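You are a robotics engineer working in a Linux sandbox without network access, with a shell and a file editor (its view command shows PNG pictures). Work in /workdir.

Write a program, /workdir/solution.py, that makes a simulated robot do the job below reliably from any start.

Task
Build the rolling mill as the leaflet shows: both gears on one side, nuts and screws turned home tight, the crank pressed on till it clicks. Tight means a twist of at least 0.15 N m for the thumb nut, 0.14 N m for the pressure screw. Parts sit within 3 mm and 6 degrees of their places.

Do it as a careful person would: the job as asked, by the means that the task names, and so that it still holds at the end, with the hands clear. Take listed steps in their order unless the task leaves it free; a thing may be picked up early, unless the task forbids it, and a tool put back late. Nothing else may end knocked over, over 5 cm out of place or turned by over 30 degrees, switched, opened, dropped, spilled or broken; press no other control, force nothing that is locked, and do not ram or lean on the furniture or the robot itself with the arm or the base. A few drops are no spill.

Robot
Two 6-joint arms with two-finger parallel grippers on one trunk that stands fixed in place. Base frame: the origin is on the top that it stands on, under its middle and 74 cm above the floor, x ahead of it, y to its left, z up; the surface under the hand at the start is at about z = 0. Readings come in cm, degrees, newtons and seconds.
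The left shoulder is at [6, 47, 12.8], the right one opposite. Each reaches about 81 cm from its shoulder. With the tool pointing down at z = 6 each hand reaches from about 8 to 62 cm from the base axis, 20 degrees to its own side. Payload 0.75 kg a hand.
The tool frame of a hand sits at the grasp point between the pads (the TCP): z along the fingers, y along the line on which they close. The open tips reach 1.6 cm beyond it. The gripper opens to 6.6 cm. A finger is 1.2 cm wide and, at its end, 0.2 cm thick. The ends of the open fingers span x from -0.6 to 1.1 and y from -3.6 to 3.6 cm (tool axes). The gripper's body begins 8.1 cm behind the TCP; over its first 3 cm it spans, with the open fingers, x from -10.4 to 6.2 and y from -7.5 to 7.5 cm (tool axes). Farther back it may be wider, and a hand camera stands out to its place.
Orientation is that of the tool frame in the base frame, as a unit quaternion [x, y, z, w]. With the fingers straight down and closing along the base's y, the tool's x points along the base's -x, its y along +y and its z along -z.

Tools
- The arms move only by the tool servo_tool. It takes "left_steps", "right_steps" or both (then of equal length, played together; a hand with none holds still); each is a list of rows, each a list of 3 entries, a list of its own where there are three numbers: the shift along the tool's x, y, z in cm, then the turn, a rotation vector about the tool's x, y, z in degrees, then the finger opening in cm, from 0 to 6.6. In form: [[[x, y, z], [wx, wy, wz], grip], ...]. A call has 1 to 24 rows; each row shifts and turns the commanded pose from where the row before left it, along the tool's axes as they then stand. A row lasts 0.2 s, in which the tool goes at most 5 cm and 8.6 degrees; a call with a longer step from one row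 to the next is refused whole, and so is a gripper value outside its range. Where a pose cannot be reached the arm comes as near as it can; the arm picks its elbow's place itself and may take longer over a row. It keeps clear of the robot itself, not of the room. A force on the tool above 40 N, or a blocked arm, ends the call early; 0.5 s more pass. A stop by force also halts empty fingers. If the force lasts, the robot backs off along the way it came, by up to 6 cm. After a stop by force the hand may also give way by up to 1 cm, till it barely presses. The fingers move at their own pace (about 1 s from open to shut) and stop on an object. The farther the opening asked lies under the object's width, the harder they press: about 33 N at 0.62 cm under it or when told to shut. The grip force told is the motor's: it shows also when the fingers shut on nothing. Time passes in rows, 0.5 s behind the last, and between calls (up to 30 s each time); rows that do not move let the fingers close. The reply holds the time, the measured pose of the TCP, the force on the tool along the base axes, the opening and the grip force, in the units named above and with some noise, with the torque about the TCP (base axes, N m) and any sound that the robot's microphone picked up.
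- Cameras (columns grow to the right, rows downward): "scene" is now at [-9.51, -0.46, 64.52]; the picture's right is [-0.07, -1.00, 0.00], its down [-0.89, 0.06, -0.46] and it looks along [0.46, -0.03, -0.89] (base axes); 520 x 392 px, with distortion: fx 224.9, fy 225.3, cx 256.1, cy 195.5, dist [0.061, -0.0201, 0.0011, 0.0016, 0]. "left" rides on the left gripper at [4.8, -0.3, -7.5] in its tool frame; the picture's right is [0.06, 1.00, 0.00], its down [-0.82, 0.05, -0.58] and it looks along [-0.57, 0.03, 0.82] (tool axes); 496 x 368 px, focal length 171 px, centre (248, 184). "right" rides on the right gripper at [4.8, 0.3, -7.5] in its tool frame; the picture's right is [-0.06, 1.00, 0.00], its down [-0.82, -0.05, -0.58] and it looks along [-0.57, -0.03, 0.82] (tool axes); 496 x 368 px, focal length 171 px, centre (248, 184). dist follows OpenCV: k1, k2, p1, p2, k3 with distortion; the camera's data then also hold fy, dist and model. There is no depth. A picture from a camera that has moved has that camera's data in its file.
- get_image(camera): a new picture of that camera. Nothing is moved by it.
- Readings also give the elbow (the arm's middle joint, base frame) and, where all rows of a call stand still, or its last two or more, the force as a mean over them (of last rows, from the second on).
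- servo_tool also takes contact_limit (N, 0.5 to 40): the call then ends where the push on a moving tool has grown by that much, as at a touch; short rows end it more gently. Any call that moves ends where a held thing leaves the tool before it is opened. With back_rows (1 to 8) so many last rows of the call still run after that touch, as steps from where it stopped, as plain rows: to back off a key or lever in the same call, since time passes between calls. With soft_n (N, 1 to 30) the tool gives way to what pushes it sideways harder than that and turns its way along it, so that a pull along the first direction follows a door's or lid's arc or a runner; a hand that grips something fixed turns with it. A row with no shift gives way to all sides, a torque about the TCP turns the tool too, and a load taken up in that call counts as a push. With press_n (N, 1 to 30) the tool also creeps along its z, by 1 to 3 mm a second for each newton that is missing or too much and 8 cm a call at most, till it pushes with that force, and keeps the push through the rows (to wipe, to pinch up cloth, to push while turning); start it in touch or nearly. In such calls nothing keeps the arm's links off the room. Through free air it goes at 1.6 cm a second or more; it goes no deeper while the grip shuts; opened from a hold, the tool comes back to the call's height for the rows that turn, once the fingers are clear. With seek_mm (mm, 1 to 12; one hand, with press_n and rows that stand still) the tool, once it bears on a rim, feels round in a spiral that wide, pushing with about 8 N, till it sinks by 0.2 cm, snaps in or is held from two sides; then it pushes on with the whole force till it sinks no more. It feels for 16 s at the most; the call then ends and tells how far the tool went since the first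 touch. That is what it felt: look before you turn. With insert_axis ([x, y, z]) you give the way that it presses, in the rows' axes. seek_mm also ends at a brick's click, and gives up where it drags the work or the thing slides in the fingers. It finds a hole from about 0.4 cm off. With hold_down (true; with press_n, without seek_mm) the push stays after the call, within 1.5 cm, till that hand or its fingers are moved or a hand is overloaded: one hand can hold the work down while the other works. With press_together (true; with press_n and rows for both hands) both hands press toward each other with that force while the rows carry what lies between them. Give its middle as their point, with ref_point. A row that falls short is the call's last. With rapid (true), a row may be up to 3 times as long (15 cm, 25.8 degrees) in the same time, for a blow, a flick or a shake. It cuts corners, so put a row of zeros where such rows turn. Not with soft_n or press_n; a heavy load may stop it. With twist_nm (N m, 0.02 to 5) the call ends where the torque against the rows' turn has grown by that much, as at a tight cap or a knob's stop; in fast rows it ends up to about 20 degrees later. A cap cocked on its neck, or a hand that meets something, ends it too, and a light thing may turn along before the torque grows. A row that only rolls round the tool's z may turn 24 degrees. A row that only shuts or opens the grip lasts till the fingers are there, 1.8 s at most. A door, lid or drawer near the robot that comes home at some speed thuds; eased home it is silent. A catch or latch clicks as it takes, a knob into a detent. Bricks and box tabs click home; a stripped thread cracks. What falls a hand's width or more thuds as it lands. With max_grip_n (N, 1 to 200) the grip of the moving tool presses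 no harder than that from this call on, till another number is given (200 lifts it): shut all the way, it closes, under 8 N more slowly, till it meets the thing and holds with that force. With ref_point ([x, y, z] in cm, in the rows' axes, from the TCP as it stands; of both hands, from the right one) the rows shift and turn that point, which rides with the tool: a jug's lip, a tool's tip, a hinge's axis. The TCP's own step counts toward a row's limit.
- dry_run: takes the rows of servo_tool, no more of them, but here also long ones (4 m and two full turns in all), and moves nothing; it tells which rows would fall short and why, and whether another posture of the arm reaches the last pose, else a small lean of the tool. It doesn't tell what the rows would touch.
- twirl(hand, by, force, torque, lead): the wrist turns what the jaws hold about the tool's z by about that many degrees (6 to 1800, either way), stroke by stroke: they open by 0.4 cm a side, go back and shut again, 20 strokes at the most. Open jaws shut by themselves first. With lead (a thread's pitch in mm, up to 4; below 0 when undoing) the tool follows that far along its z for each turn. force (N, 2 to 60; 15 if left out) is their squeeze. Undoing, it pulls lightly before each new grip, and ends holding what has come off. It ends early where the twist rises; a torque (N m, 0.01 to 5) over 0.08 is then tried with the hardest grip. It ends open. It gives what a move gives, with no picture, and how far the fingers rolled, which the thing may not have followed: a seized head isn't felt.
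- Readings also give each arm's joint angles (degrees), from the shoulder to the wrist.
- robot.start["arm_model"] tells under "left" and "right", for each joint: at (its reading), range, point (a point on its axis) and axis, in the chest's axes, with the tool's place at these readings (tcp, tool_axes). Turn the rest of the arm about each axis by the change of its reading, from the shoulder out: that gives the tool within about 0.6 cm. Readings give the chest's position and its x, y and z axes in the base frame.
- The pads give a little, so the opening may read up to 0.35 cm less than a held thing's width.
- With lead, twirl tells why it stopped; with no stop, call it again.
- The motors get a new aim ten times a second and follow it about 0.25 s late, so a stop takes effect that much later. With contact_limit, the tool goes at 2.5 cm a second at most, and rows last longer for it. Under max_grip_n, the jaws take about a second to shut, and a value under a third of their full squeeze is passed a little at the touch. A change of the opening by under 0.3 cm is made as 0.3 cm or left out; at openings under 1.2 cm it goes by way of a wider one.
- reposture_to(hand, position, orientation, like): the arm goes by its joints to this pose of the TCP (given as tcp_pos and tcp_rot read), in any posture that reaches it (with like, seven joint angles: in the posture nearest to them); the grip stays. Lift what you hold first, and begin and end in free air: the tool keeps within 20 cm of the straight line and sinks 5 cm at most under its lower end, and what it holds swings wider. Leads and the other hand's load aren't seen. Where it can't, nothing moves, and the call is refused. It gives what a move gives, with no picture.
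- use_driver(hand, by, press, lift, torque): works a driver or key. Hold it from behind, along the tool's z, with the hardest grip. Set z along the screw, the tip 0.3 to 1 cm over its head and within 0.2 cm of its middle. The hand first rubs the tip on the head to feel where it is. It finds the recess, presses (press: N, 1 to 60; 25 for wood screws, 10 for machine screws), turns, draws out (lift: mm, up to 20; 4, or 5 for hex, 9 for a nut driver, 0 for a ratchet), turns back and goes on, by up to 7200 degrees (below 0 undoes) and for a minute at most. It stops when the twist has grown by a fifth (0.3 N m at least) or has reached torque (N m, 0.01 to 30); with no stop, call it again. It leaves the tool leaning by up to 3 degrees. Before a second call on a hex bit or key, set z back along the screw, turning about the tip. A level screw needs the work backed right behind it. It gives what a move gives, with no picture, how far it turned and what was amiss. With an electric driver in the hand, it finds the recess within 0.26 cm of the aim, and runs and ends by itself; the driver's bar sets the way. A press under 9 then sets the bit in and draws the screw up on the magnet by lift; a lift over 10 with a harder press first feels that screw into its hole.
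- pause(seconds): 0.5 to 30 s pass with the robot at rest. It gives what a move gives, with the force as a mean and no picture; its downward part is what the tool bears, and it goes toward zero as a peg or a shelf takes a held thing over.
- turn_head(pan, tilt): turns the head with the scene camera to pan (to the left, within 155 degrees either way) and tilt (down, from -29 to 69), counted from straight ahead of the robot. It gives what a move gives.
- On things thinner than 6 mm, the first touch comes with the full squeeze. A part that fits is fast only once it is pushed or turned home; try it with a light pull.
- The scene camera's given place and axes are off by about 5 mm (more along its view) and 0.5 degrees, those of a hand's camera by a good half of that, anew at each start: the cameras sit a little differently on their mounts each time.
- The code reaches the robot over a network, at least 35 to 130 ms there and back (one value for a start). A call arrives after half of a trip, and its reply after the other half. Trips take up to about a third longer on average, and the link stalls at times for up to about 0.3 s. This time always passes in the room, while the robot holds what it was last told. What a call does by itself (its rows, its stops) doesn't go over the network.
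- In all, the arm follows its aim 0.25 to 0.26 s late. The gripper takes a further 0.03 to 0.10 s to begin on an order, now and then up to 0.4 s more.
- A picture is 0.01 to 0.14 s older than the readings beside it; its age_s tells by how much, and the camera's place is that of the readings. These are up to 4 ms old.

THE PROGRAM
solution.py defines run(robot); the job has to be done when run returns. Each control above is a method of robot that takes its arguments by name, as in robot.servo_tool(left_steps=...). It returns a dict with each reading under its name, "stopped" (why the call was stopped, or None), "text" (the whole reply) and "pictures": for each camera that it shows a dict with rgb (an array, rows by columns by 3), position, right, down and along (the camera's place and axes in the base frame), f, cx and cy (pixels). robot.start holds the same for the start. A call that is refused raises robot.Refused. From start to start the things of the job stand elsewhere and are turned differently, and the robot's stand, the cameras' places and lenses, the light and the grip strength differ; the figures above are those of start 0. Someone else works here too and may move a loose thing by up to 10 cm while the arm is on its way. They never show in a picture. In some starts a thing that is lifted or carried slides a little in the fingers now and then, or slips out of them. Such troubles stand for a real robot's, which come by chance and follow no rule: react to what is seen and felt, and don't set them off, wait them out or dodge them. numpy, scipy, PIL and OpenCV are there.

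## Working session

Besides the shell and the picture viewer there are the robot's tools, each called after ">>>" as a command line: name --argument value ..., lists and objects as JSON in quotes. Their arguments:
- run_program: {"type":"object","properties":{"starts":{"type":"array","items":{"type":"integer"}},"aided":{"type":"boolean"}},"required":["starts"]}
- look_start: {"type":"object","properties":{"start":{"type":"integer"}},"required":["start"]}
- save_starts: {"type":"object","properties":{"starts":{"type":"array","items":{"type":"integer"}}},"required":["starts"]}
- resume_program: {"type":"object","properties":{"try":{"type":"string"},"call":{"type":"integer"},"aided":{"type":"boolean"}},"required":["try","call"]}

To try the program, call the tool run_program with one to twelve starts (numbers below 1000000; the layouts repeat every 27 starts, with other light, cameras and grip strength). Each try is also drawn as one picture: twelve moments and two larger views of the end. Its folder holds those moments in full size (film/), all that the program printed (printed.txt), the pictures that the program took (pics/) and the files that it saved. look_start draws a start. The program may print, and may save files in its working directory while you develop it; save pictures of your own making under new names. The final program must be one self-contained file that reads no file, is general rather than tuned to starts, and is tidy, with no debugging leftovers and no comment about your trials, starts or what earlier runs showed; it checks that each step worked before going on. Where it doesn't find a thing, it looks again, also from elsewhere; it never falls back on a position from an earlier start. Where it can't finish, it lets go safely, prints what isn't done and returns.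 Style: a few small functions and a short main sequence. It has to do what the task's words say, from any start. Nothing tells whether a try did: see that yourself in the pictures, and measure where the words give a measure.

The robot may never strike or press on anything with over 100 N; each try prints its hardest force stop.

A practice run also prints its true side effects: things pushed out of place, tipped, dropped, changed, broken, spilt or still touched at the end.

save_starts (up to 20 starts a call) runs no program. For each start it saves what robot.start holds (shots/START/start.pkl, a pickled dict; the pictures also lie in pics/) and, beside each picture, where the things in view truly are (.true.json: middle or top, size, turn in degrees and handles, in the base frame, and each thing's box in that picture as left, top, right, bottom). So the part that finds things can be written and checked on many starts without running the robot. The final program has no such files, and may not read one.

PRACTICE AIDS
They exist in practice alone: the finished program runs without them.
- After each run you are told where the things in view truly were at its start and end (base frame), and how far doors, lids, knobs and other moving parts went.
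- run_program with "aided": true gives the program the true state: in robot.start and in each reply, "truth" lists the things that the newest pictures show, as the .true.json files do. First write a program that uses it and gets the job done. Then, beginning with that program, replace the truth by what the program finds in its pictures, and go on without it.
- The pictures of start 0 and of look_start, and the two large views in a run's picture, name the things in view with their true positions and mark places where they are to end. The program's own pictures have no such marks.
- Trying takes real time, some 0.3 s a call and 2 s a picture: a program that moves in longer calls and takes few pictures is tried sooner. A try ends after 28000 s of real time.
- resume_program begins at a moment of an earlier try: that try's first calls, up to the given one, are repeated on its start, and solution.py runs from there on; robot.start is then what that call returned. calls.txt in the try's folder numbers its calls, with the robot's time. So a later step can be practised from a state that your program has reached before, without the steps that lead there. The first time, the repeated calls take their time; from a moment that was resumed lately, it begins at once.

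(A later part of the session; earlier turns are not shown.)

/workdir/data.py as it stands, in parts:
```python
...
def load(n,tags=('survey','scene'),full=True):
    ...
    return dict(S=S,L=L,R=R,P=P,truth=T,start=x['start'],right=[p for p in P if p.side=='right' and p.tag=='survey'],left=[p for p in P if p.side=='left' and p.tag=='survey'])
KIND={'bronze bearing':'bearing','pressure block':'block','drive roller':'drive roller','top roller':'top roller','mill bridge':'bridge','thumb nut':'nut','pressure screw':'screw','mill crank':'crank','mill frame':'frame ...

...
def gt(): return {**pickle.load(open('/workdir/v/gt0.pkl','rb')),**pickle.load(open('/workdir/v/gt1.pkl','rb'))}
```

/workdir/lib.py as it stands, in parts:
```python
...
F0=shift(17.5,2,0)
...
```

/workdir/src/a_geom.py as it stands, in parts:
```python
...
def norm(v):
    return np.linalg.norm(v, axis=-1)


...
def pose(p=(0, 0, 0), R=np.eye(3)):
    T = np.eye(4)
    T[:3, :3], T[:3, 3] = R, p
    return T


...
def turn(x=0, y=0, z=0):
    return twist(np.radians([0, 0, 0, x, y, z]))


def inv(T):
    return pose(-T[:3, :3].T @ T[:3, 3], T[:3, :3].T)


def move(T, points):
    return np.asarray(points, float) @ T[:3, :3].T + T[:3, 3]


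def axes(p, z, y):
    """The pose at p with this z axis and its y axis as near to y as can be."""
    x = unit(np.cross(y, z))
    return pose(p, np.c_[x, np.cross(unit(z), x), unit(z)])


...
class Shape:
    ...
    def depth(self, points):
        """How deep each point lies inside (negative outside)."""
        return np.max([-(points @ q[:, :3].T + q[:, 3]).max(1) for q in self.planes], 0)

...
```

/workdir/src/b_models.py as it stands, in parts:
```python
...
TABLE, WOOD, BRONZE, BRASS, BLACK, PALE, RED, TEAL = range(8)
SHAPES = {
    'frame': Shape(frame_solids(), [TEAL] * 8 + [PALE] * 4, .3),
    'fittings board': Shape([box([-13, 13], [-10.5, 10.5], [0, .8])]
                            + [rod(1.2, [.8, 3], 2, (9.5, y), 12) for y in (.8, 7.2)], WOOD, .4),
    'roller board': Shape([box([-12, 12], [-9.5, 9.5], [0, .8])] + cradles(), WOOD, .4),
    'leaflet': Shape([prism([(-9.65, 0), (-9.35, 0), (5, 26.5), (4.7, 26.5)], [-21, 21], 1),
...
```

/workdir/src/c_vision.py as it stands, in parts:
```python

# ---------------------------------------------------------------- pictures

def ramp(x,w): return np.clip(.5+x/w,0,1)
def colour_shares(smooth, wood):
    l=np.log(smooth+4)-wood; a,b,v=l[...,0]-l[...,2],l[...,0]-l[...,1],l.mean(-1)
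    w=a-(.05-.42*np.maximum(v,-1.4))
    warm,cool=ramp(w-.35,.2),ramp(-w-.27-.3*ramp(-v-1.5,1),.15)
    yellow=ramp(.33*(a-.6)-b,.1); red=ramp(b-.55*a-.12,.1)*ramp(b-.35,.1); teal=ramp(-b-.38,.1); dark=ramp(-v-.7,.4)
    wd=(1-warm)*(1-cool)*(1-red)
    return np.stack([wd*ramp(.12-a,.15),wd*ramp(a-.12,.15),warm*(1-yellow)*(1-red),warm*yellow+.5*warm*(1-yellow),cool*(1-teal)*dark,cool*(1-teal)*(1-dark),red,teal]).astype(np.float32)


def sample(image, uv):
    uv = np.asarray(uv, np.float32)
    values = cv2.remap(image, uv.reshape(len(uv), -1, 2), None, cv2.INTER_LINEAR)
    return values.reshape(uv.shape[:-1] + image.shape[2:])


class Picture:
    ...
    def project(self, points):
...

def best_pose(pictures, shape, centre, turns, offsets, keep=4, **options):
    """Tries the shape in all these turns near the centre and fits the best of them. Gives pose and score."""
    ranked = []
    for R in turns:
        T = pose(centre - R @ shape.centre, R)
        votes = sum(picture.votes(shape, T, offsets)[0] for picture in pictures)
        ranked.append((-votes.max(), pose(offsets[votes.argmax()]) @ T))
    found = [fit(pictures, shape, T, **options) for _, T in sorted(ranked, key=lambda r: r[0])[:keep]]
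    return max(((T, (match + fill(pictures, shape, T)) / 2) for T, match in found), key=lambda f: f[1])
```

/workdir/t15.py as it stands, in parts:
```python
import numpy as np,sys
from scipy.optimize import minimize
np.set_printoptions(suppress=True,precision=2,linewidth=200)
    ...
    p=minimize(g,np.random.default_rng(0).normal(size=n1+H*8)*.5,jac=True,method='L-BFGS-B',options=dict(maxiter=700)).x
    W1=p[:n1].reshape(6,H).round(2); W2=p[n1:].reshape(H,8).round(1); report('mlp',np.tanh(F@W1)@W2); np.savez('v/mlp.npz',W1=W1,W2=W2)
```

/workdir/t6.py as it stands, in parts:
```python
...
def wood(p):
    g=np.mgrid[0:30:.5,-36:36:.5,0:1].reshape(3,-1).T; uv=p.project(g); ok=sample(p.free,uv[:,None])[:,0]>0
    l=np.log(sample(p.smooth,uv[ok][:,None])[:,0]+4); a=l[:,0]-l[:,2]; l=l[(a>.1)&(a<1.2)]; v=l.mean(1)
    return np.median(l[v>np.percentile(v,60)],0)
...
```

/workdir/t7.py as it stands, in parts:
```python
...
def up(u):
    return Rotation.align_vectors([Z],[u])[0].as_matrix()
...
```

```bash
cd /workdir; cat > putmlp.py <<'EOF'
import numpy as np,re
D=np.load('v/mlp.npz')
def fmt(M,p):
    f=lambda x:(f'{x:.{p}f}'.rstrip('0').rstrip('.').replace('-0.','-.') or '0')
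    g=lambda x:re.sub(r'^0\.','.',f(x)).replace('-0','0')
    return 'np.float32([\n'+''.join('    ['+', '.join(g(x) for x in r)+'],\n' for r in M)+'])'
s=open('src/c_vision.py').read()
a=s.index('# ---------------------------------------------------------------- pictures'); b=s.index('def sample(')
new=f'''# ---------------------------------------------------------------- pictures

# A small colour model: from a pixel's hue and brightness, against the table's, to the shares of the eight materials.
COLOUR_FEATURES = {fmt(D['W1'],2)}
COLOUR_CLASSES = {fmt(D['W2'].T,1)}


def colour_shares(image, wood):
    r, g, b = np.float32(np.log(image + 4) - wood).reshape(-1, 3).T
    light = np.float32([1, 3 * (wood[0] - wood[2] - .4), 3 * (wood.mean() - 4.8)]) @ COLOUR_FEATURES[[0, 4, 5]]
    hidden = COLOUR_FEATURES[1:4].T @ [r - b, 2 * r - 3 * g + b, (r + g + b) / 3] + light[:, None]
    odds = np.exp(COLOUR_CLASSES @ np.tanh(hidden))
    return (odds / odds.sum(0)).reshape(8, *image.shape[:2])


'''
open('src/c_vision.py','w').write(s[:a]+new+s[b:])
EOF
python3 t15.py all | head -1; python3 putmlp.py; cat >> src/c_vision.py <<'EOF'


def resting(ups, step=15):
    """The turns in which one of these directions of a shape points up."""
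    tips = [axes((0, 0, 0), up, Y if up[1] == 0 else Z)[:3, :3].T for up in ups]
    return [turn(z=yaw)[:3, :3] @ R for R in tips for yaw in range(0, 360, step)]


def colour_spots(pictures, colours, size, grid, skip):
    """The places in a grid that most pictures show in these colours, the likeliest first."""
    points, total, weights = grid.reshape(-1, 3), 0, 0
    for picture in pictures:
        uv = picture.project(points).reshape(len(grid), -1, 2)
        weight = sample(picture.free, uv).ravel() / np.maximum(norm(points - picture.T[:3, 3]), 20) ** 3
        total, weights = total + weight * sample(picture.shares[colours].sum(0), uv).ravel(), weights + weight
    value = (total / (weights + .3 * 20. ** -3)) ** 2
    for shape, T in skip:
        near = np.flatnonzero((value > .02) & (norm(points - move(T, shape.centre)) < shape.radius + .5))
        value[near[shape.depth(move(inv(T), points[near])) > -.5]] = 0
    value = ndimage.gaussian_filter(value.reshape(grid.shape[:3]), size / norm(points[1] - points[0]), mode='constant')
    peaks = np.flatnonzero((value == ndimage.maximum_filter(value, 5)) & (value > .02))
    return points[peaks[np.argsort(-value.ravel()[peaks])]], np.sort(value.ravel()[peaks])[::-1]
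EOF
sed -i 's/^from scipy.optimize/from scipy import ndimage\nfrom scipy.optimize/' src/a_geom.py
python3 - <<'EOF'
s=open('/workdir/src/c_vision.py').read()
s=s.replace('''def best_pose(pictures, shape, centre, turns, offsets, keep=4, **options):
    """Tries the shape in all these turns near the centre and fits the best of them. Gives pose and score."""''','''def best_pose(pictures, shape, spot, turns, offsets, keep=4, anchor=None, **options):
    """Tries the shape in all these turns near the spot and fits the best of them. Gives pose and score."""''').replace("T = pose(centre - R @ shape.centre, R)","T = pose(spot - R @ (shape.centre if anchor is None else anchor), R)")
open('/workdir/src/c_vision.py','w').write(s)
EOF
./build.sh exp/common.py exp/e9.py; export OMP_NUM_THREADS=1 OPENBLAS_NUM_THREADS=1; (python3 t7.py 0 > v/o0 & python3 t7.py 1 > v/o1; wait); cat v/o0
cat > t16.py <<'EOF'
from data import *
import sys
GT=gt()
K={'crank':([RED],.9,(6,0,4.6)),'bridge':([TEAL,BRASS],2,(0,0,.7)),'drive roller':([PALE],1.2,(0,0,0)),'bearing':([BRONZE],1,(0,0,1.7)),'nut':([BRASS],.6,(0,0,.8)),'block':([BLACK],.9,(0,0,1.4)),'screw':([PALE,RED],.7,(0,0,5.3))}
for n in range(0,27,3):
    d=load(n,full=False); t0=time.time(); o=[]
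    for k,(cols,size,anchor) in K.items():
        side='left' if k in('bridge','drive roller') else 'right'; s=1 if side=='left' else -1
        grid=np.mgrid[-6:48:.5,min(0,42*s):max(0,42*s):.5,.5:7.1:.5].transpose(1,2,3,0)
        skip=[(SHAPES['frame'],F0),(SHAPES['robot'],pose())]+[(SHAPES[kk],T) for kk,T,m,t in GT[n] if kk in list(K)[:list(K).index(k)]]
        sp,v=colour_spots(d[side],cols,size,grid,skip)
        r=[]
        for kk,T,m,t in GT[n]:
            if kk==k or (k=='drive roller' and kk=='top roller'):
                e=norm(sp-move(T,anchor)); i=e.argmin(); r.append(f'{i}:{e[i]:.1f}/{v[i]:.2f}')
        o.append(k[:3]+' '+' '.join(r)+f' ({len(sp)})')
    print(n,' | '.join(o),round(time.time()-t0))
EOF
python3 t16.py
```

```text
mlp train 0.213 test 0.217
0 be0.61 be0.59 be0.53 be0.58 bl0.66 bl0.63 dr0.54 to0.51 br0.72 nu0.80 sc0.50 nu0.87 sc0.43 cr0.66 fi0.59 ro0.49
2 be0.47 be0.55 be0.45 be0.49 bl0.67 bl0.67 dr0.63 to0.67 br0.81 nu0.38 sc0.53 nu0.77 sc0.46 cr0.65 ro0.61 fi0.62
4 be0.65 be0.62 be0.56 be0.61 bl0.73 bl0.67 dr0.66 to0.69 br0.81 nu0.56 sc0.55 nu0.81 sc0.57 cr0.73 ro0.52 fi0.68
6 be0.52 be0.48 be0.52 be0.53 bl0.58 bl0.52 dr0.59 to0.62 br0.69 nu0.66 sc0.37 nu0.64 sc0.50 cr0.57 fi0.66 ro0.55
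8 be0.55 be0.49 be0.43 be0.50 bl0.65 bl0.56 dr0.68 to0.66 br0.80 nu0.82 sc0.34 nu0.87 sc0.54 cr0.61 fi0.68 ro0.63
10 be0.60 be0.50 be0.51 be0.67 bl0.71 bl0.69 dr0.53 to0.51 br0.69 nu0.76 sc0.53 nu0.81 sc0.63 cr0.72 fi0.74 ro0.45
12 be0.47 be0.49 be0.45 be0.54 bl0.53 bl0.55 dr0.60 to0.61 br0.78 nu0.54 sc0.56 nu0.82 sc0.43 cr0.59 fi0.46 ro0.55
14 be0.59 be0.51 be0.52 be0.54 bl0.70 bl0.41 dr0.63 to0.63 br0.86 nu0.77 sc0.71 nu0.83 sc0.42 cr0.69 fi0.75 ro0.55
16 be0.56 be0.55 be0.57 be0.58 bl0.69 bl0.67 dr0.65 to0.63 br0.79 nu0.80 sc0.54 nu0.86 sc0.42 cr0.72 fi0.67 ro0.51
18 be0.59 be0.58 be0.55 be0.55 bl0.75 bl0.67 dr0.60 to0.59 br0.81 nu0.48 sc0.58 nu0.85 sc0.66 cr0.70 ro0.61 fi0.75
20 be0.60 be0.51 be0.51 be0.37 bl0.60 bl0.48 dr0.62 to0.54 br0.79 nu0.80 sc0.47 nu0.63 sc0.32 cr0.62 fi0.63 ro0.67
22 be0.56 be0.49 be0.46 be0.53 bl0.74 bl0.65 dr0.70 to0.65 br0.78 nu0.75 sc0.56 nu0.76 sc0.37 cr0.69 fi0.75 ro0.56
24 be0.58 be0.57 be0.46 be0.60 bl0.66 bl0.62 dr0.72 to0.57 br0.80 nu0.83 sc0.40 nu0.42 sc0.57 cr0.67 ro0.58 fi0.66
26 be0.55 be0.54 be0.55 be0.58 bl0.58 bl0.66 dr0.40 to0.35 br0.72 nu0.75 sc0.60 nu0.80 sc0.47 cr0.68 fi0.66 ro0.57
0 cra 0:0.3/0.62 (3) | bri 0:3.0/0.36 (7) | dri 0:0.6/0.45 1:0.8/0.42 (6) | bea 0:0.2/0.57 1:0.0/0.56 3:0.2/0.52 2:0.6/0.54 (5) | nut 1:0.7/0.65 0:0.3/0.69 (3) | blo 3:0.4/0.63 4:0.4/0.62 (13) | scr 4:0.7/0.38 3:0.7/0.41 (17) 0
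3 cra 0:0.5/0.55 (5) | bri 3:1.9/0.35 (7) | dri 2:0.7/0.42 0:0.3/0.49 (6) | bea 0:0.7/0.58 3:0.3/0.50 2:0.1/0.51 1:0.6/0.52 (4) | nut 0:0.4/0.68 1:0.3/0.60 (7) | blo 0:0.5/0.62 3:0.4/0.61 (14) | scr 2:0.6/0.43 0:0.4/0.61 (16) 1
6 cra 0:0.4/0.59 (2) | bri 1:2.1/0.36 (6) | dri 1:0.3/0.53 0:0.4/0.54 (7) | bea 2:0.5/0.50 1:0.3/0.51 3:0.7/0.49 0:0.4/0.55 (5) | nut 0:0.5/0.63 1:0.5/0.58 (2) | blo 1:0.3/0.62 4:0.9/0.57 (15) | scr 2:0.6/0.38 3:0.6/0.33 (25) 1
9 cra 0:0.6/0.57 (5) | bri 2:2.4/0.34 (5) | dri 0:0.8/0.48 1:0.6/0.48 (5) | bea 0:0.7/0.57 1:0.2/0.52 2:0.6/0.49 3:0.5/0.41 (5) | nut 1:0.5/0.69 0:0.4/0.73 (7) | blo 0:0.2/0.66 1:0.3/0.65 (15) | scr 1:0.5/0.63 2:1.3/0.60 (18) 1
12 cra 0:0.7/0.58 (5) | bri 1:2.3/0.37 (5) | dri 0:0.3/0.54 1:0.5/0.52 (7) | bea 1:0.4/0.55 2:0.4/0.55 3:0.6/0.53 0:0.4/0.60 (4) | nut 1:0.8/0.45 0:0.4/0.73 (5) | blo 3:0.2/0.62 0:0.3/0.63 (14) | scr 5:1.0/0.50 1:0.5/0.54 (20) 1
15 cra 0:0.3/0.62 (6) | bri 2:2.5/0.36 (5) | dri 1:0.1/0.54 0:0.6/0.55 (6) | bea 0:0.6/0.57 2:0.2/0.55 1:0.4/0.56 3:0.4/0.55 (4) | nut 0:0.4/0.66 1:0.8/0.48 (5) | blo 0:0.4/0.63 4:0.4/0.59 (10) | scr 2:0.4/0.51 0:0.6/0.65 (17) 1
18 cra 0:0.5/0.59 (4) | bri 2:2.4/0.36 (7) | dri 0:0.3/0.51 1:0.8/0.50 (8) | bea 0:0.6/0.54 2:0.5/0.52 1:0.8/0.53 3:0.6/0.52 (4) | nut 1:0.1/0.26 0:0.3/0.63 (4) | blo 2:0.4/0.65 5:0.4/0.62 (15) | scr 2:0.4/0.56 3:0.5/0.50 (15) 1
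21 cra 0:0.3/0.61 (7) | bri 1:2.7/0.39 (5) | dri 1:0.6/0.56 0:0.1/0.59 (8) | bea 0:0.7/0.53 2:0.8/0.49 1:0.3/0.49 3:1.3/0.46 (4) | nut 1:0.5/0.69 0:0.4/0.74 (6) | blo 1:0.3/0.66 4:0.6/0.63 (11) | scr 2:0.6/0.64 1:0.6/0.65 (22) 1
24 cra 0:0.2/0.61 (4) | bri 2:2.3/0.37 (6) | dri 2:1.1/0.45 1:0.3/0.52 (6) | bea 0:0.5/0.57 1:0.0/0.55 3:0.5/0.47 2:1.4/0.49 (4) | nut 0:0.5/0.67 1:0.3/0.33 (5) | blo 2:0.2/0.66 0:0.2/0.67 (16) | scr 6:0.8/0.35 4:0.9/0.43 (22) 1
```

```bash
cd /workdir && ls && wc -l src/*.py exp/*.py && cat src/a_geom.py src/b_models.py
```

```text
build.sh
data.py
exp
explib.py
geo.py
kin.py
lib.py
mont.py
old
parts.py
pics
putmlp.py
runs
shots
solution.py
src
start0
t1.py
t10.py
t11.py
t12.py
t13.py
t14.py
t15.py
t16.py
t2.py
t3.py
t4.py
t5.py
t6.py
t7.py
t8.py
t9.py
v
  129 src/a_geom.py
   71 src/b_models.py
  214 src/c_vision.py
  170 src/d_arm.py
   51 src/dev.py
   72 exp/common.py
   25 exp/e4.py
   11 exp/e5.py
   19 exp/e6.py
   16 exp/e7.py
   20 exp/e8.py
   23 exp/e9.py
  821 total
"""Builds the rolling mill with two arms. Lengths are in cm; poses are 4x4 matrices."""
import cv2
import numpy as np
from scipy import ndimage
from scipy.optimize import least_squares
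from scipy.spatial import ConvexHull
from scipy.spatial.transform import Rotation

# ---------------------------------------------------------------- geometry

X, Y, Z = np.eye(3)
RNG = np.random.default_rng(0)


class Trouble(Exception):
    """A step did not work."""


def norm(v):
    return np.linalg.norm(v, axis=-1)


def unit(v):
    return np.asarray(v, float) / np.maximum(norm(v), 1e-12)[..., None]


def angle(a, b):
    return np.degrees(np.arccos(np.clip(unit(a) @ unit(b), -1, 1)))


def pose(p=(0, 0, 0), R=np.eye(3)):
    T = np.eye(4)
    T[:3, :3], T[:3, 3] = R, p
    return T


def twist(d):
    """The pose for a shift and a rotation vector."""
    return pose(d[:3], cv2.Rodrigues(np.array(d[3:], float))[0])


def untwist(T):
    return np.r_[T[:3, 3], Rotation.from_matrix(T[:3, :3]).as_rotvec()]


def shift(x=0, y=0, z=0):
    return pose([x, y, z])


def turn(x=0, y=0, z=0):
    return twist(np.radians([0, 0, 0, x, y, z]))


def inv(T):
    return pose(-T[:3, :3].T @ T[:3, 3], T[:3, :3].T)


def move(T, points):
    return np.asarray(points, float) @ T[:3, :3].T + T[:3, 3]


def axes(p, z, y):
    """The pose at p with this z axis and its y axis as near to y as can be."""
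    x = unit(np.cross(y, z))
    return pose(p, np.c_[x, np.cross(unit(z), x), unit(z)])


def box(xs, ys, zs):
    return np.array([[x, y, z] for x in xs for y in ys for z in zs], float)


def prism(polygon, span, axis):
    return np.vstack([np.insert(np.array(polygon, float), axis, s, 1) for s in span])


def rod(radii, span, axis=2, at=(0, 0), sides=20):
    a = np.arange(sides) * 2 * np.pi / sides
    ring = np.c_[np.cos(a), np.sin(a)] * 2 / (1 + np.cos(np.pi / sides))
    return np.vstack([prism(ring * r + at, [s], axis) for r, s in zip(np.broadcast_to(radii, len(span)), span)])


def mirrored(solids, axis):
    return solids + [s * (1 - 2 * np.eye(3)[axis]) for s in solids]


class Shape:
    """A union of convex solids, each of one colour, with points sampled along its edges."""

    def __init__(self, solids, colours=0, step=.2):
        self.solids, self.corners, self.colours = solids, np.vstack(solids), np.broadcast_to(colours, len(solids))
        self.centre = (self.corners.min(0) + self.corners.max(0)) / 2
        self.radius = norm(self.corners - self.centre).max()
        self.planes, rows = [], []
        for corners in solids:
            hull = ConvexHull(corners)
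            normals = hull.equations[:, :3]
            self.planes.append(np.unique(hull.equations.round(5), axis=0))
            for (f, k), g in np.ndenumerate(hull.neighbors):
                if g > f and normals[f] @ normals[g] < .9999:
                    a, b = corners[np.delete(hull.simplices[f], k)]
                    n = max(1, round(norm(b - a) / step))
                    rows += [[a + (i + .5) / n * (b - a), unit(b - a), normals[f], normals[g]] for i in range(n)]
        p, t, n1, n2 = np.array(rows).transpose(1, 0, 2)
        cos = (n1 * n2).sum(1)[:, None]
        d1, d2 = .02 * unit(cos * n1 - n2), .02 * unit(cos * n2 - n1)
        c1, c2, e1, e2 = (self.depth(p + d + n / 200) > 0 for d, n in ((d1, n1), (d2, n2), (-d1, n1), (-d2, n2)))
        keep = (~c1 & ~c2) | (~c1 & e1) | (~c2 & e2)
        self.edges = np.stack([p, t, n1, n2], 1)[keep]

    def depth(self, points):
        """How deep each point lies inside (negative outside)."""
        return np.max([-(points @ q[:, :3].T + q[:, 3]).max(1) for q in self.planes], 0)

    def hides(self, eye, points):
        hit = np.zeros(len(points), bool)
        for q in self.planes:
            rate = (points - eye) @ q[:, :3].T
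            t = -(q[:, :3] @ eye + q[:, 3] + .015) / np.where(np.abs(rate) < 1e-9, 1e-9, rate)
            hit |= np.where(rate < 0, t, 0).max(1).clip(0) < np.where(rate >= 0, t, 1).min(1).clip(max=1)
        return hit

    def seen_from(self, eye):
        """The edge samples that show from there, and which of them are rims."""
        p, _, n1, n2 = self.edges.transpose(1, 0, 2)
        a, b = (n1 * (eye - p)).sum(1), (n2 * (eye - p)).sum(1)
        k = np.flatnonzero((a * b < 0) | (((n1 * n2).sum(1) < .7) & (np.maximum(a, b) > 0)))
        k = k[~self.hides(eye, p[k])]
        return self.edges[k], (a * b < 0)[k]


# ---------------------------------------------------------------- the kit and the hand

def flanges(z0, z1):
    return mirrored(mirrored([box([1.555, 1.9], [1.07, 1.35], [z0, z1])], 1), 0)


def bearing_solids():
    groove = [(0, .92), (.39, 1.02), (.68, 1.31), (.78, 1.7)]
    wall = [(.78, 0), (1.555, 0), (1.555, 3.4), (1.03, 3.4), (.78, 3.1)]
    halves = [wall] + [[(p[0], 0), (q[0], 0), p, q] for p, q in zip(groove, groove[1:])]
    return mirrored([prism(h, [-1.35, 1.35], 1) for h in halves], 0) + flanges(0, 3.4)


def roller_solids(end):
    return [rod(1.7, [-2.9, 2.9], 1), rod(.75, [end, 6.08], 1, sides=14), rod(1.77, [6.08, 7.22], 1)]


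def frame_solids():
    rounding = ((0, .35), (.1, .1), (.35, 0), (1.05, 0), (1.3, .1), (1.4, .35))
    plate = np.vstack([box([e - 7.5, 7.5 - e], [e - 6.6, 6.6 - e], [z]) for z, e in rounding])
    cheek = [box([-3.58, 3.58], [3.43, 5.37], [1.4, 7])] + mirrored([box([1.62, 3.58], [3.43, 5.37], [7, 15.6])], 0)
    pins = [rod(.3 if x * y < 0 else .25, [15.6, 17.8 if x * y < 0 else 16.6], 2, (x, y), 10)
            for x in (-2.6, 2.6) for y in (-4.4, 4.4)]
    return [plate, box([-3, 3], [-3.43, 3.43], [1.4, 5.2])] + mirrored(cheek, 1) + pins


def cradles():
    return mirrored([box([x + s * .85, x + s * 1.55], [3.6, 5.2], [.8, 3.2]) for x in (-8.5, -2) for s in (-1, 1)], 1)


TABLE, WOOD, BRONZE, BRASS, BLACK, PALE, RED, TEAL = range(8)
SHAPES = {
    'frame': Shape(frame_solids(), [TEAL] * 8 + [PALE] * 4, .3),
    'fittings board': Shape([box([-13, 13], [-10.5, 10.5], [0, .8])]
                            + [rod(1.2, [.8, 3], 2, (9.5, y), 12) for y in (.8, 7.2)], WOOD, .4),
    'roller board': Shape([box([-12, 12], [-9.5, 9.5], [0, .8])] + cradles(), WOOD, .4),
    'leaflet': Shape([prism([(-9.65, 0), (-9.35, 0), (5, 26.5), (4.7, 26.5)], [-21, 21], 1),
                      box([-9.4, 9.65], [-21, 21], [0, .3])], PALE, .6),
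    'robot': Shape([rod(5, [0, 4]), rod(3.6, [4, 40])] + mirrored(
        [move(shift(6, 47) @ turn(z=22.5), rod(11, [0, 1.3], sides=8)), rod([8, 8, 7], [1.3, 8, 17], 2, (6, 47), 12)], 1),
        BLACK, .5),
    'bearing': Shape(bearing_solids(), BRONZE, .15),
    'block': Shape([box([-1.555, 1.555], [-1.35, 1.35], [1, 2.2]), box([-.75, .75], [-1.35, 1.35], [0, 1])]
                   + flanges(1, 2.2), BLACK, .15),
    'drive roller': Shape(roller_solids(-6.17) + [rod(.56, [-7.7, -6.17], 1, sides=12)], [PALE, PALE, BLACK, PALE]),
    'top roller': Shape(roller_solids(-5.8), [PALE, PALE, BLACK]),
    'bridge': Shape([box([-1.36, 1.36], [-3.3, 3.3], [0, 1.4])] + mirrored(
        [box([-3.6, 3.6], [3.3, 5.5], [0, 1.4]), rod(.82, [1.4, 1.8], 2, (0, 4.4), 16)], 1), [TEAL] + [TEAL, BRASS] * 2),
    'nut': Shape([rod(.8, [0, .35], sides=16), rod(1.1, [.35, 1.41], sides=16)], BRASS, .15),
    'screw': Shape([rod(.3, [0, 4.72], sides=10), rod(1.45, [4.72, 5.8]), rod(1.22, [5.8, 5.97])], [PALE, PALE, RED], .15),
    'crank': Shape([rod(1.17, [0, 2.05]), box([1, 6.75], [-.73, .73], [1.13, 1.84]),
                    rod([.8, 1.17, 1.17, .8], [1.9, 2.2, 6.95, 7.25], 2, (6, 0), 16)], [BLACK, BLACK, RED]),
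}

FINGER = np.vstack([box([-.15, .88], [0, .06], [1.63]), box([-1.52, 1.67], [.38, 2.06], [-2.53])])
FINGER_ROOT = np.vstack([rod(1, [.38, 6], 1, (.9, -3.8), 12), box([-2.1], [.25, 6], [-3.2]),
                         box([-2.5, 1.9], [.2, 6], [-7])])


def fingers(opening, solids=(FINGER, FINGER_ROOT)):
    return mirrored([s + Y * opening / 2 for s in solids], 1)


def fingertips(opening):
    """The edges of the fingers that show clearly in their own hand's camera."""
    tips = Shape(fingers(opening, [FINGER]), BLACK, .1)
    x, y, z = tips.edges[:, 0].T
    tips.edges = tips.edges[(z > -2.2) & ~((x > .9) & (np.abs(y) < opening / 2 + .39) & (z < .9))]
    return tips
```

```bash
cd /workdir && cat src/c_vision.py | cut -c1-200
```

```text
# ---------------------------------------------------------------- pictures

# A small colour model: from a pixel's hue and brightness, against the table's, to the shares of the eight materials.
COLOUR_FEATURES = np.float32([
    [-.66, -1.02, .15, -2.14, -.24, 2.08, -.43, .54, -.76, -1.68],
    [-5.58, .26, -3.41, -2.01, -2.01, -2.85, .44, -3.97, -1.71, 1.7],
    [1.7, 4.19, -3.28, 1.7, 4.33, -2.11, 7.15, -4.34, -8.34, -.98],
    [.3, 2.56, -4, -1.13, -.14, -.8, -2.15, -2.46, -.17, -.78],
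    [-.51, .3, -.3, .07, -.3, .31, .08, .46, .3, .28],
    [.12, .42, -.41, .18, .21, .03, -.2, 0, .2, -.36],
])
COLOUR_CLASSES = np.float32([
    [-2.5, 5, 3.4, -.5, -3.5, -1.7, -5.2, 2.1, -6.2, -3.9],
    [0, -2.7, -2.3, -.9, 1.2, 4.6, 2.3, -2.8, 1.6, 1.3],
    [-3.1, -1.7, -4.3, 1.4, .1, 1, -2.3, -3.8, -.1, 3.6],
    [-2.3, -4.9, -1.7, 1.3, -1.5, -2.5, -1.3, 1.9, 2.1, 1.6],
    [2.7, .6, 2.3, 1.7, -.1, 1.6, 4.6, -.2, 1.7, .7],
    [3.2, 1.9, 2.1, -4, 2.3, -.7, .7, .9, -.7, -1],
    [1.5, 1.3, -2.3, -.6, 4.6, -1, .9, -.4, -.8, -.7],
    [.5, .5, 2.9, 1.5, -3.1, -1.4, .3, 2.3, 2.4, -1.6],
])


def colour_shares(image, wood):
    r, g, b = np.float32(np.log(image + 4) - wood).reshape(-1, 3).T
    light = np.float32([1, 3 * (wood[0] - wood[2] - .4), 3 * (wood.mean() - 4.8)]) @ COLOUR_FEATURES[[0, 4, 5]]
    hidden = COLOUR_FEATURES[1:4].T @ [r - b, 2 * r - 3 * g + b, (r + g + b) / 3] + light[:, None]
    odds = np.exp(COLOUR_CLASSES @ np.tanh(hidden))
    return (odds / odds.sum(0)).reshape(8, *image.shape[:2])


def sample(image, uv):
    uv = np.asarray(uv, np.float32)
    values = cv2.remap(image, uv.reshape(len(uv), -1, 2), None, cv2.INTER_LINEAR)
    return values.reshape(uv.shape[:-1] + image.shape[2:])


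class Picture:
    """A picture with its camera's pose T; `free` marks the pixels that the hand does not cover."""

    def __init__(self, data):
        R = Rotation.from_matrix(np.c_[data['right'], data['down'], data['along']]).as_matrix()
        self.T, self.rgb = pose(data['position'], R), data['rgb']
        self.f = np.array([data['f'], data.get('fy', data['f'])])
        self.c = np.array([data['cx'], data['cy']]) - .5
        self.dist = np.array(data.get('dist', np.zeros(5)), float)
        self.smooth = cv2.GaussianBlur(self.rgb.astype(np.float32), (0, 0), .6)
        self.free = np.ones(self.rgb.shape[:2], np.uint8)
        self.shares = None

    def wood_tone(self):
        """The colour of the lit table top, against which all other colours are judged."""
        uv = self.project(np.mgrid[0:45:.5, -40:40:.5, :1].reshape(3, -1).T)[:, None]
        tone = np.log(sample(self.smooth, uv)[sample(self.free, uv) > 0] + 4)
        tone = tone[np.abs(tone[:, 0] - tone[:, 2] - .65) < .55]
        return np.median(tone[tone.mean(1) > np.percentile(tone.mean(1), 60)], 0)

    def project(self, points):
        p = (points - self.T[:3, 3]) @ self.T[:3, :3]
        xy = p[:, :2] / np.maximum(p[:, 2:], .1)
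        if self.dist.any():
            k1, k2, p1, p2, _ = self.dist
            r = np.minimum((xy ** 2).sum(1, keepdims=True), 4)
            xy = xy * (1 + r * (k1 + r * k2) + 2 * xy @ [[p2], [p1]]) + r * [p2, p1]
        return xy * self.f + self.c

    def sees(self, points):
        return sample(self.free, self.project(points)[:, None])[:, 0] > 0

    def paint(self, shape, T):
        """The shape's colour at each pixel of a window round it (-1 beside it), and the window's corner."""
        points = move(T, shape.corners)
        uv = self.project(points).clip(-400, 900)
        corner, cuts = np.floor(uv.min(0)), np.cumsum([0] + [len(s) for s in shape.solids])
        window = np.full((np.ceil(uv.max(0)) - corner + 1).astype(int)[::-1], -1, np.int16)
        pixels = np.round((uv - corner) * 8).astype(np.int32)
        for k in np.argsort(-np.add.reduceat(norm(points - self.T[:3, 3]), cuts[:-1]) / np.diff(cuts)):
            cv2.fillConvexPoly(window, cv2.convexHull(pixels[cuts[k]:cuts[k + 1]]), int(shape.colours[k]), shift=3)
        return window, corner

    def silhouette(self, solids, T):
        mask = np.zeros_like(self.free)
        for corners in solids:
            points = move(T, corners)
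            if ((points - self.T[:3, 3]) @ self.T[:3, 2]).max() > .3:
                uv = np.round(self.project(points).clip(-3000, 3000) * 8).astype(np.int32)
                cv2.fillConvexPoly(mask, cv2.convexHull(uv), 1, shift=3)
        return mask

    def votes(self, shape, T, offsets):
        """For each offset of the shape: the pixels in it that have its colour, less those that have not."""
        window, corner = self.paint(shape, T)
        centre = move(T, shape.centre)
        shifts = self.project(centre + offsets) - self.project(centre[None])
        r = min(int(np.abs(shifts).max()) + 1, 80)
        M, size = np.c_[np.eye(2), r - corner], (window.shape[1] + 2 * r, window.shape[0] + 2 * r)
        free, total = cv2.warpAffine(self.free, M, size, flags=cv2.INTER_NEAREST), 0
        for colour in set(shape.colours):
            share = cv2.warpAffine(self.shares[colour], M, size, flags=cv2.INTER_NEAREST)
            total += cv2.matchTemplate((2 * share - 1) * free, np.float32(window == colour), cv2.TM_CCORR)
        return sample(total, shifts[:, None] + r)[:, 0], (free[r:-r, r:-r] * (window >= 0)).sum()

    def outline(self, shape, T, others=()):
        """The shape's visible edge points, their pixels, their outward normals there and which are rims."""
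        eye = self.T[:3, 3]
        edges, rim = shape.seen_from(move(inv(T), eye))
        if not len(edges):
            return np.zeros((0, 3)), np.zeros((0, 2)), np.zeros((0, 2)), rim
        p, t, n1, n2 = edges.transpose(1, 0, 2)
        uv, along, out = (self.project(move(T, p + .05 * d)) for d in (0, t, n1 + n2))
        normals = unit(along - uv) @ [[0, 1], [-1, 0]]
        normals *= np.where((normals * (out - uv)).sum(1) < 0, -1, 1)[:, None]
        depth = (move(T, p) - eye) @ self.T[:3, 2]
        ok = (depth > 1) & (norm(along - uv) * depth > .01 * self.f[0]) & self.sees(move(T, p))
        for other, place in others:
            ok &= ~other.hides(move(inv(place), eye), move(inv(place) @ T, p))
        return p[ok], uv[ok], normals[ok], rim[ok]

    def nearest_edges(self, uv, normals, rim, colours, reach):
        """How far along each normal the nearest step in the picture lies, and how clear it is (0 to 1)."""
        r = max(2.5 * reach, 2)
        d = np.arange(-r - 1.5, r + 1.51, .5)
        lines = uv[:, None] + d[:, None] * normals[:, None]
        side = (normals @ [[0, 1], [-1, 0]])[:, None]
        profile = sum(sample(self.smooth, lines + k * side) for k in (-1, 0, 1)) / 3
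        g = norm(profile[:, 3:-1] - profile[:, 1:-3]) * (sample(self.free, lines[:, 2:-2]) > 0)
        before, here, after = g[:, :-2], g[:, 1:-1], g[:, 2:]
        clear = (here >= after) * (here > before) * here ** 2 / (here ** 2 + 25)
        weight = np.exp(-.3 * (d[3:-3] / reach) ** 2)
        if self.shares is not None:
            own = sum(sample(self.shares[colour], lines) for colour in set(colours))
            weight = weight * (1 + 3 * rim[:, None] * (own[:, :-6] - own[:, 6:]).clip(-.2, 1))
        k = np.arange(len(uv)), (clear * weight).argmax(1)
        fine = .25 * (before - after)[k] / np.minimum((before - 2 * here + after)[k], -1e-6)
        return d[3:-3][k[1]] + fine.clip(-.5, .5), clear[k]


def fit(pictures, shape, T, spread=(2, 2, 2, .15, .15, .15), reaches=(4, 3, 2, 1.5, 1, 1), others=()):
    """Moves the shape from about T onto the pictures' edges. Gives its pose and the share of rims that match."""
    start, prior = T, np.diag(1 / np.square(spread))
    for reach in reaches:
        rows = []
        for picture in pictures:
            p, uv, normals, rim = picture.outline(shape, T, others)
            if len(p):
                C = inv(picture.T) @ T
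                seen = move(C, p)
                a = normals * picture.f / seen[:, 2:]
                G = np.c_[a, -(a * seen[:, :2]).sum(1) / seen[:, 2]] @ C[:3, :3]
                rows.append((np.c_[G, np.cross(p, G)], *picture.nearest_edges(uv, normals, rim, shape.colours, reach), rim))
        if sum(row[3].sum() for row in rows) < 10:
            return T, 0
        J, gap, clear, rim = map(np.concatenate, zip(*rows))
        off, step = untwist(inv(start) @ T), np.zeros(6)
        for _ in range(4):
            weight = clear / (reach ** 2 + ((gap - J @ step) / .4) ** 2)
            step = np.linalg.solve(J.T @ (J * weight[:, None]) + prior, J.T @ (weight * gap) - prior @ off)
        T = T @ twist(step)
    return T, np.mean((clear * (np.abs(gap - J @ step) < .7))[rim])


def search(pictures, shape, T, scatter, tries, good, **options):
    """Fits from T and from poses scattered round it, till one fit is good."""
    best = T, -1
    for k in range(tries):
        guess = T @ twist(RNG.normal(size=6) * scatter * (k > 0))
        best = max(best, fit(pictures, shape, guess, **options), key=lambda found: found[1])
        if best[1] > good:
            break
    return best


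def fill(pictures, shape, T):
    """How much of the shape shows in its own colours, from -1 to 1."""
    votes, areas = zip(*(picture.votes(shape, T, np.zeros((1, 3))) for picture in pictures))
    return np.sum(votes) / max(sum(areas), 1)


def lattice(reach, step):
    return np.stack(np.meshgrid(*(np.arange(-(r // step), r // step + 1) * step for r in reach)), -1).reshape(-1, 3)


def best_pose(pictures, shape, spot, turns, offsets, keep=4, anchor=None, **options):
    """Tries the shape in all these turns near the spot and fits the best of them. Gives pose and score."""
    ranked = []
    for R in turns:
        T = pose(spot - R @ (shape.centre if anchor is None else anchor), R)
        votes = sum(picture.votes(shape, T, offsets)[0] for picture in pictures)
        ranked.append((-votes.max(), pose(offsets[votes.argmax()]) @ T))
    found = [fit(pictures, shape, T, **options) for _, T in sorted(ranked, key=lambda r: r[0])[:keep]]
    return max(((T, (match + fill(pictures, shape, T)) / 2) for T, match in found), key=lambda f: f[1])


def resting(ups, step=15):
    """The turns in which one of these directions of a shape points up."""
    tips = [axes((0, 0, 0), up, Y if up[1] == 0 else Z)[:3, :3].T for up in ups]
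    return [turn(z=yaw)[:3, :3] @ R for R in tips for yaw in range(0, 360, step)]


def colour_spots(pictures, colours, size, grid, skip):
    """The places in a grid that most pictures show in these colours, the likeliest first."""
    points, total, weights = grid.reshape(-1, 3), 0, 0
    for picture in pictures:
        uv = picture.project(points).reshape(len(grid), -1, 2)
        weight = sample(picture.free, uv).ravel() / np.maximum(norm(points - picture.T[:3, 3]), 20) ** 3
        total, weights = total + weight * sample(picture.shares[colours].sum(0), uv).ravel(), weights + weight
    value = (total / (weights + .3 * 20. ** -3)) ** 2
    for shape, T in skip:
        near = np.flatnonzero((value > .02) & (norm(points - move(T, shape.centre)) < shape.radius + .5))
        value[near[shape.depth(move(inv(T), points[near])) > -.5]] = 0
    value = ndimage.gaussian_filter(value.reshape(grid.shape[:3]), size / norm(points[1] - points[0]), mode='constant')
    peaks = np.flatnonzero((value == ndimage.maximum_filter(value, 5)) & (value > .02))
    return points[peaks[np.argsort(-value.ravel()[peaks])]], np.sort(value.ravel()[peaks])[::-1]
```

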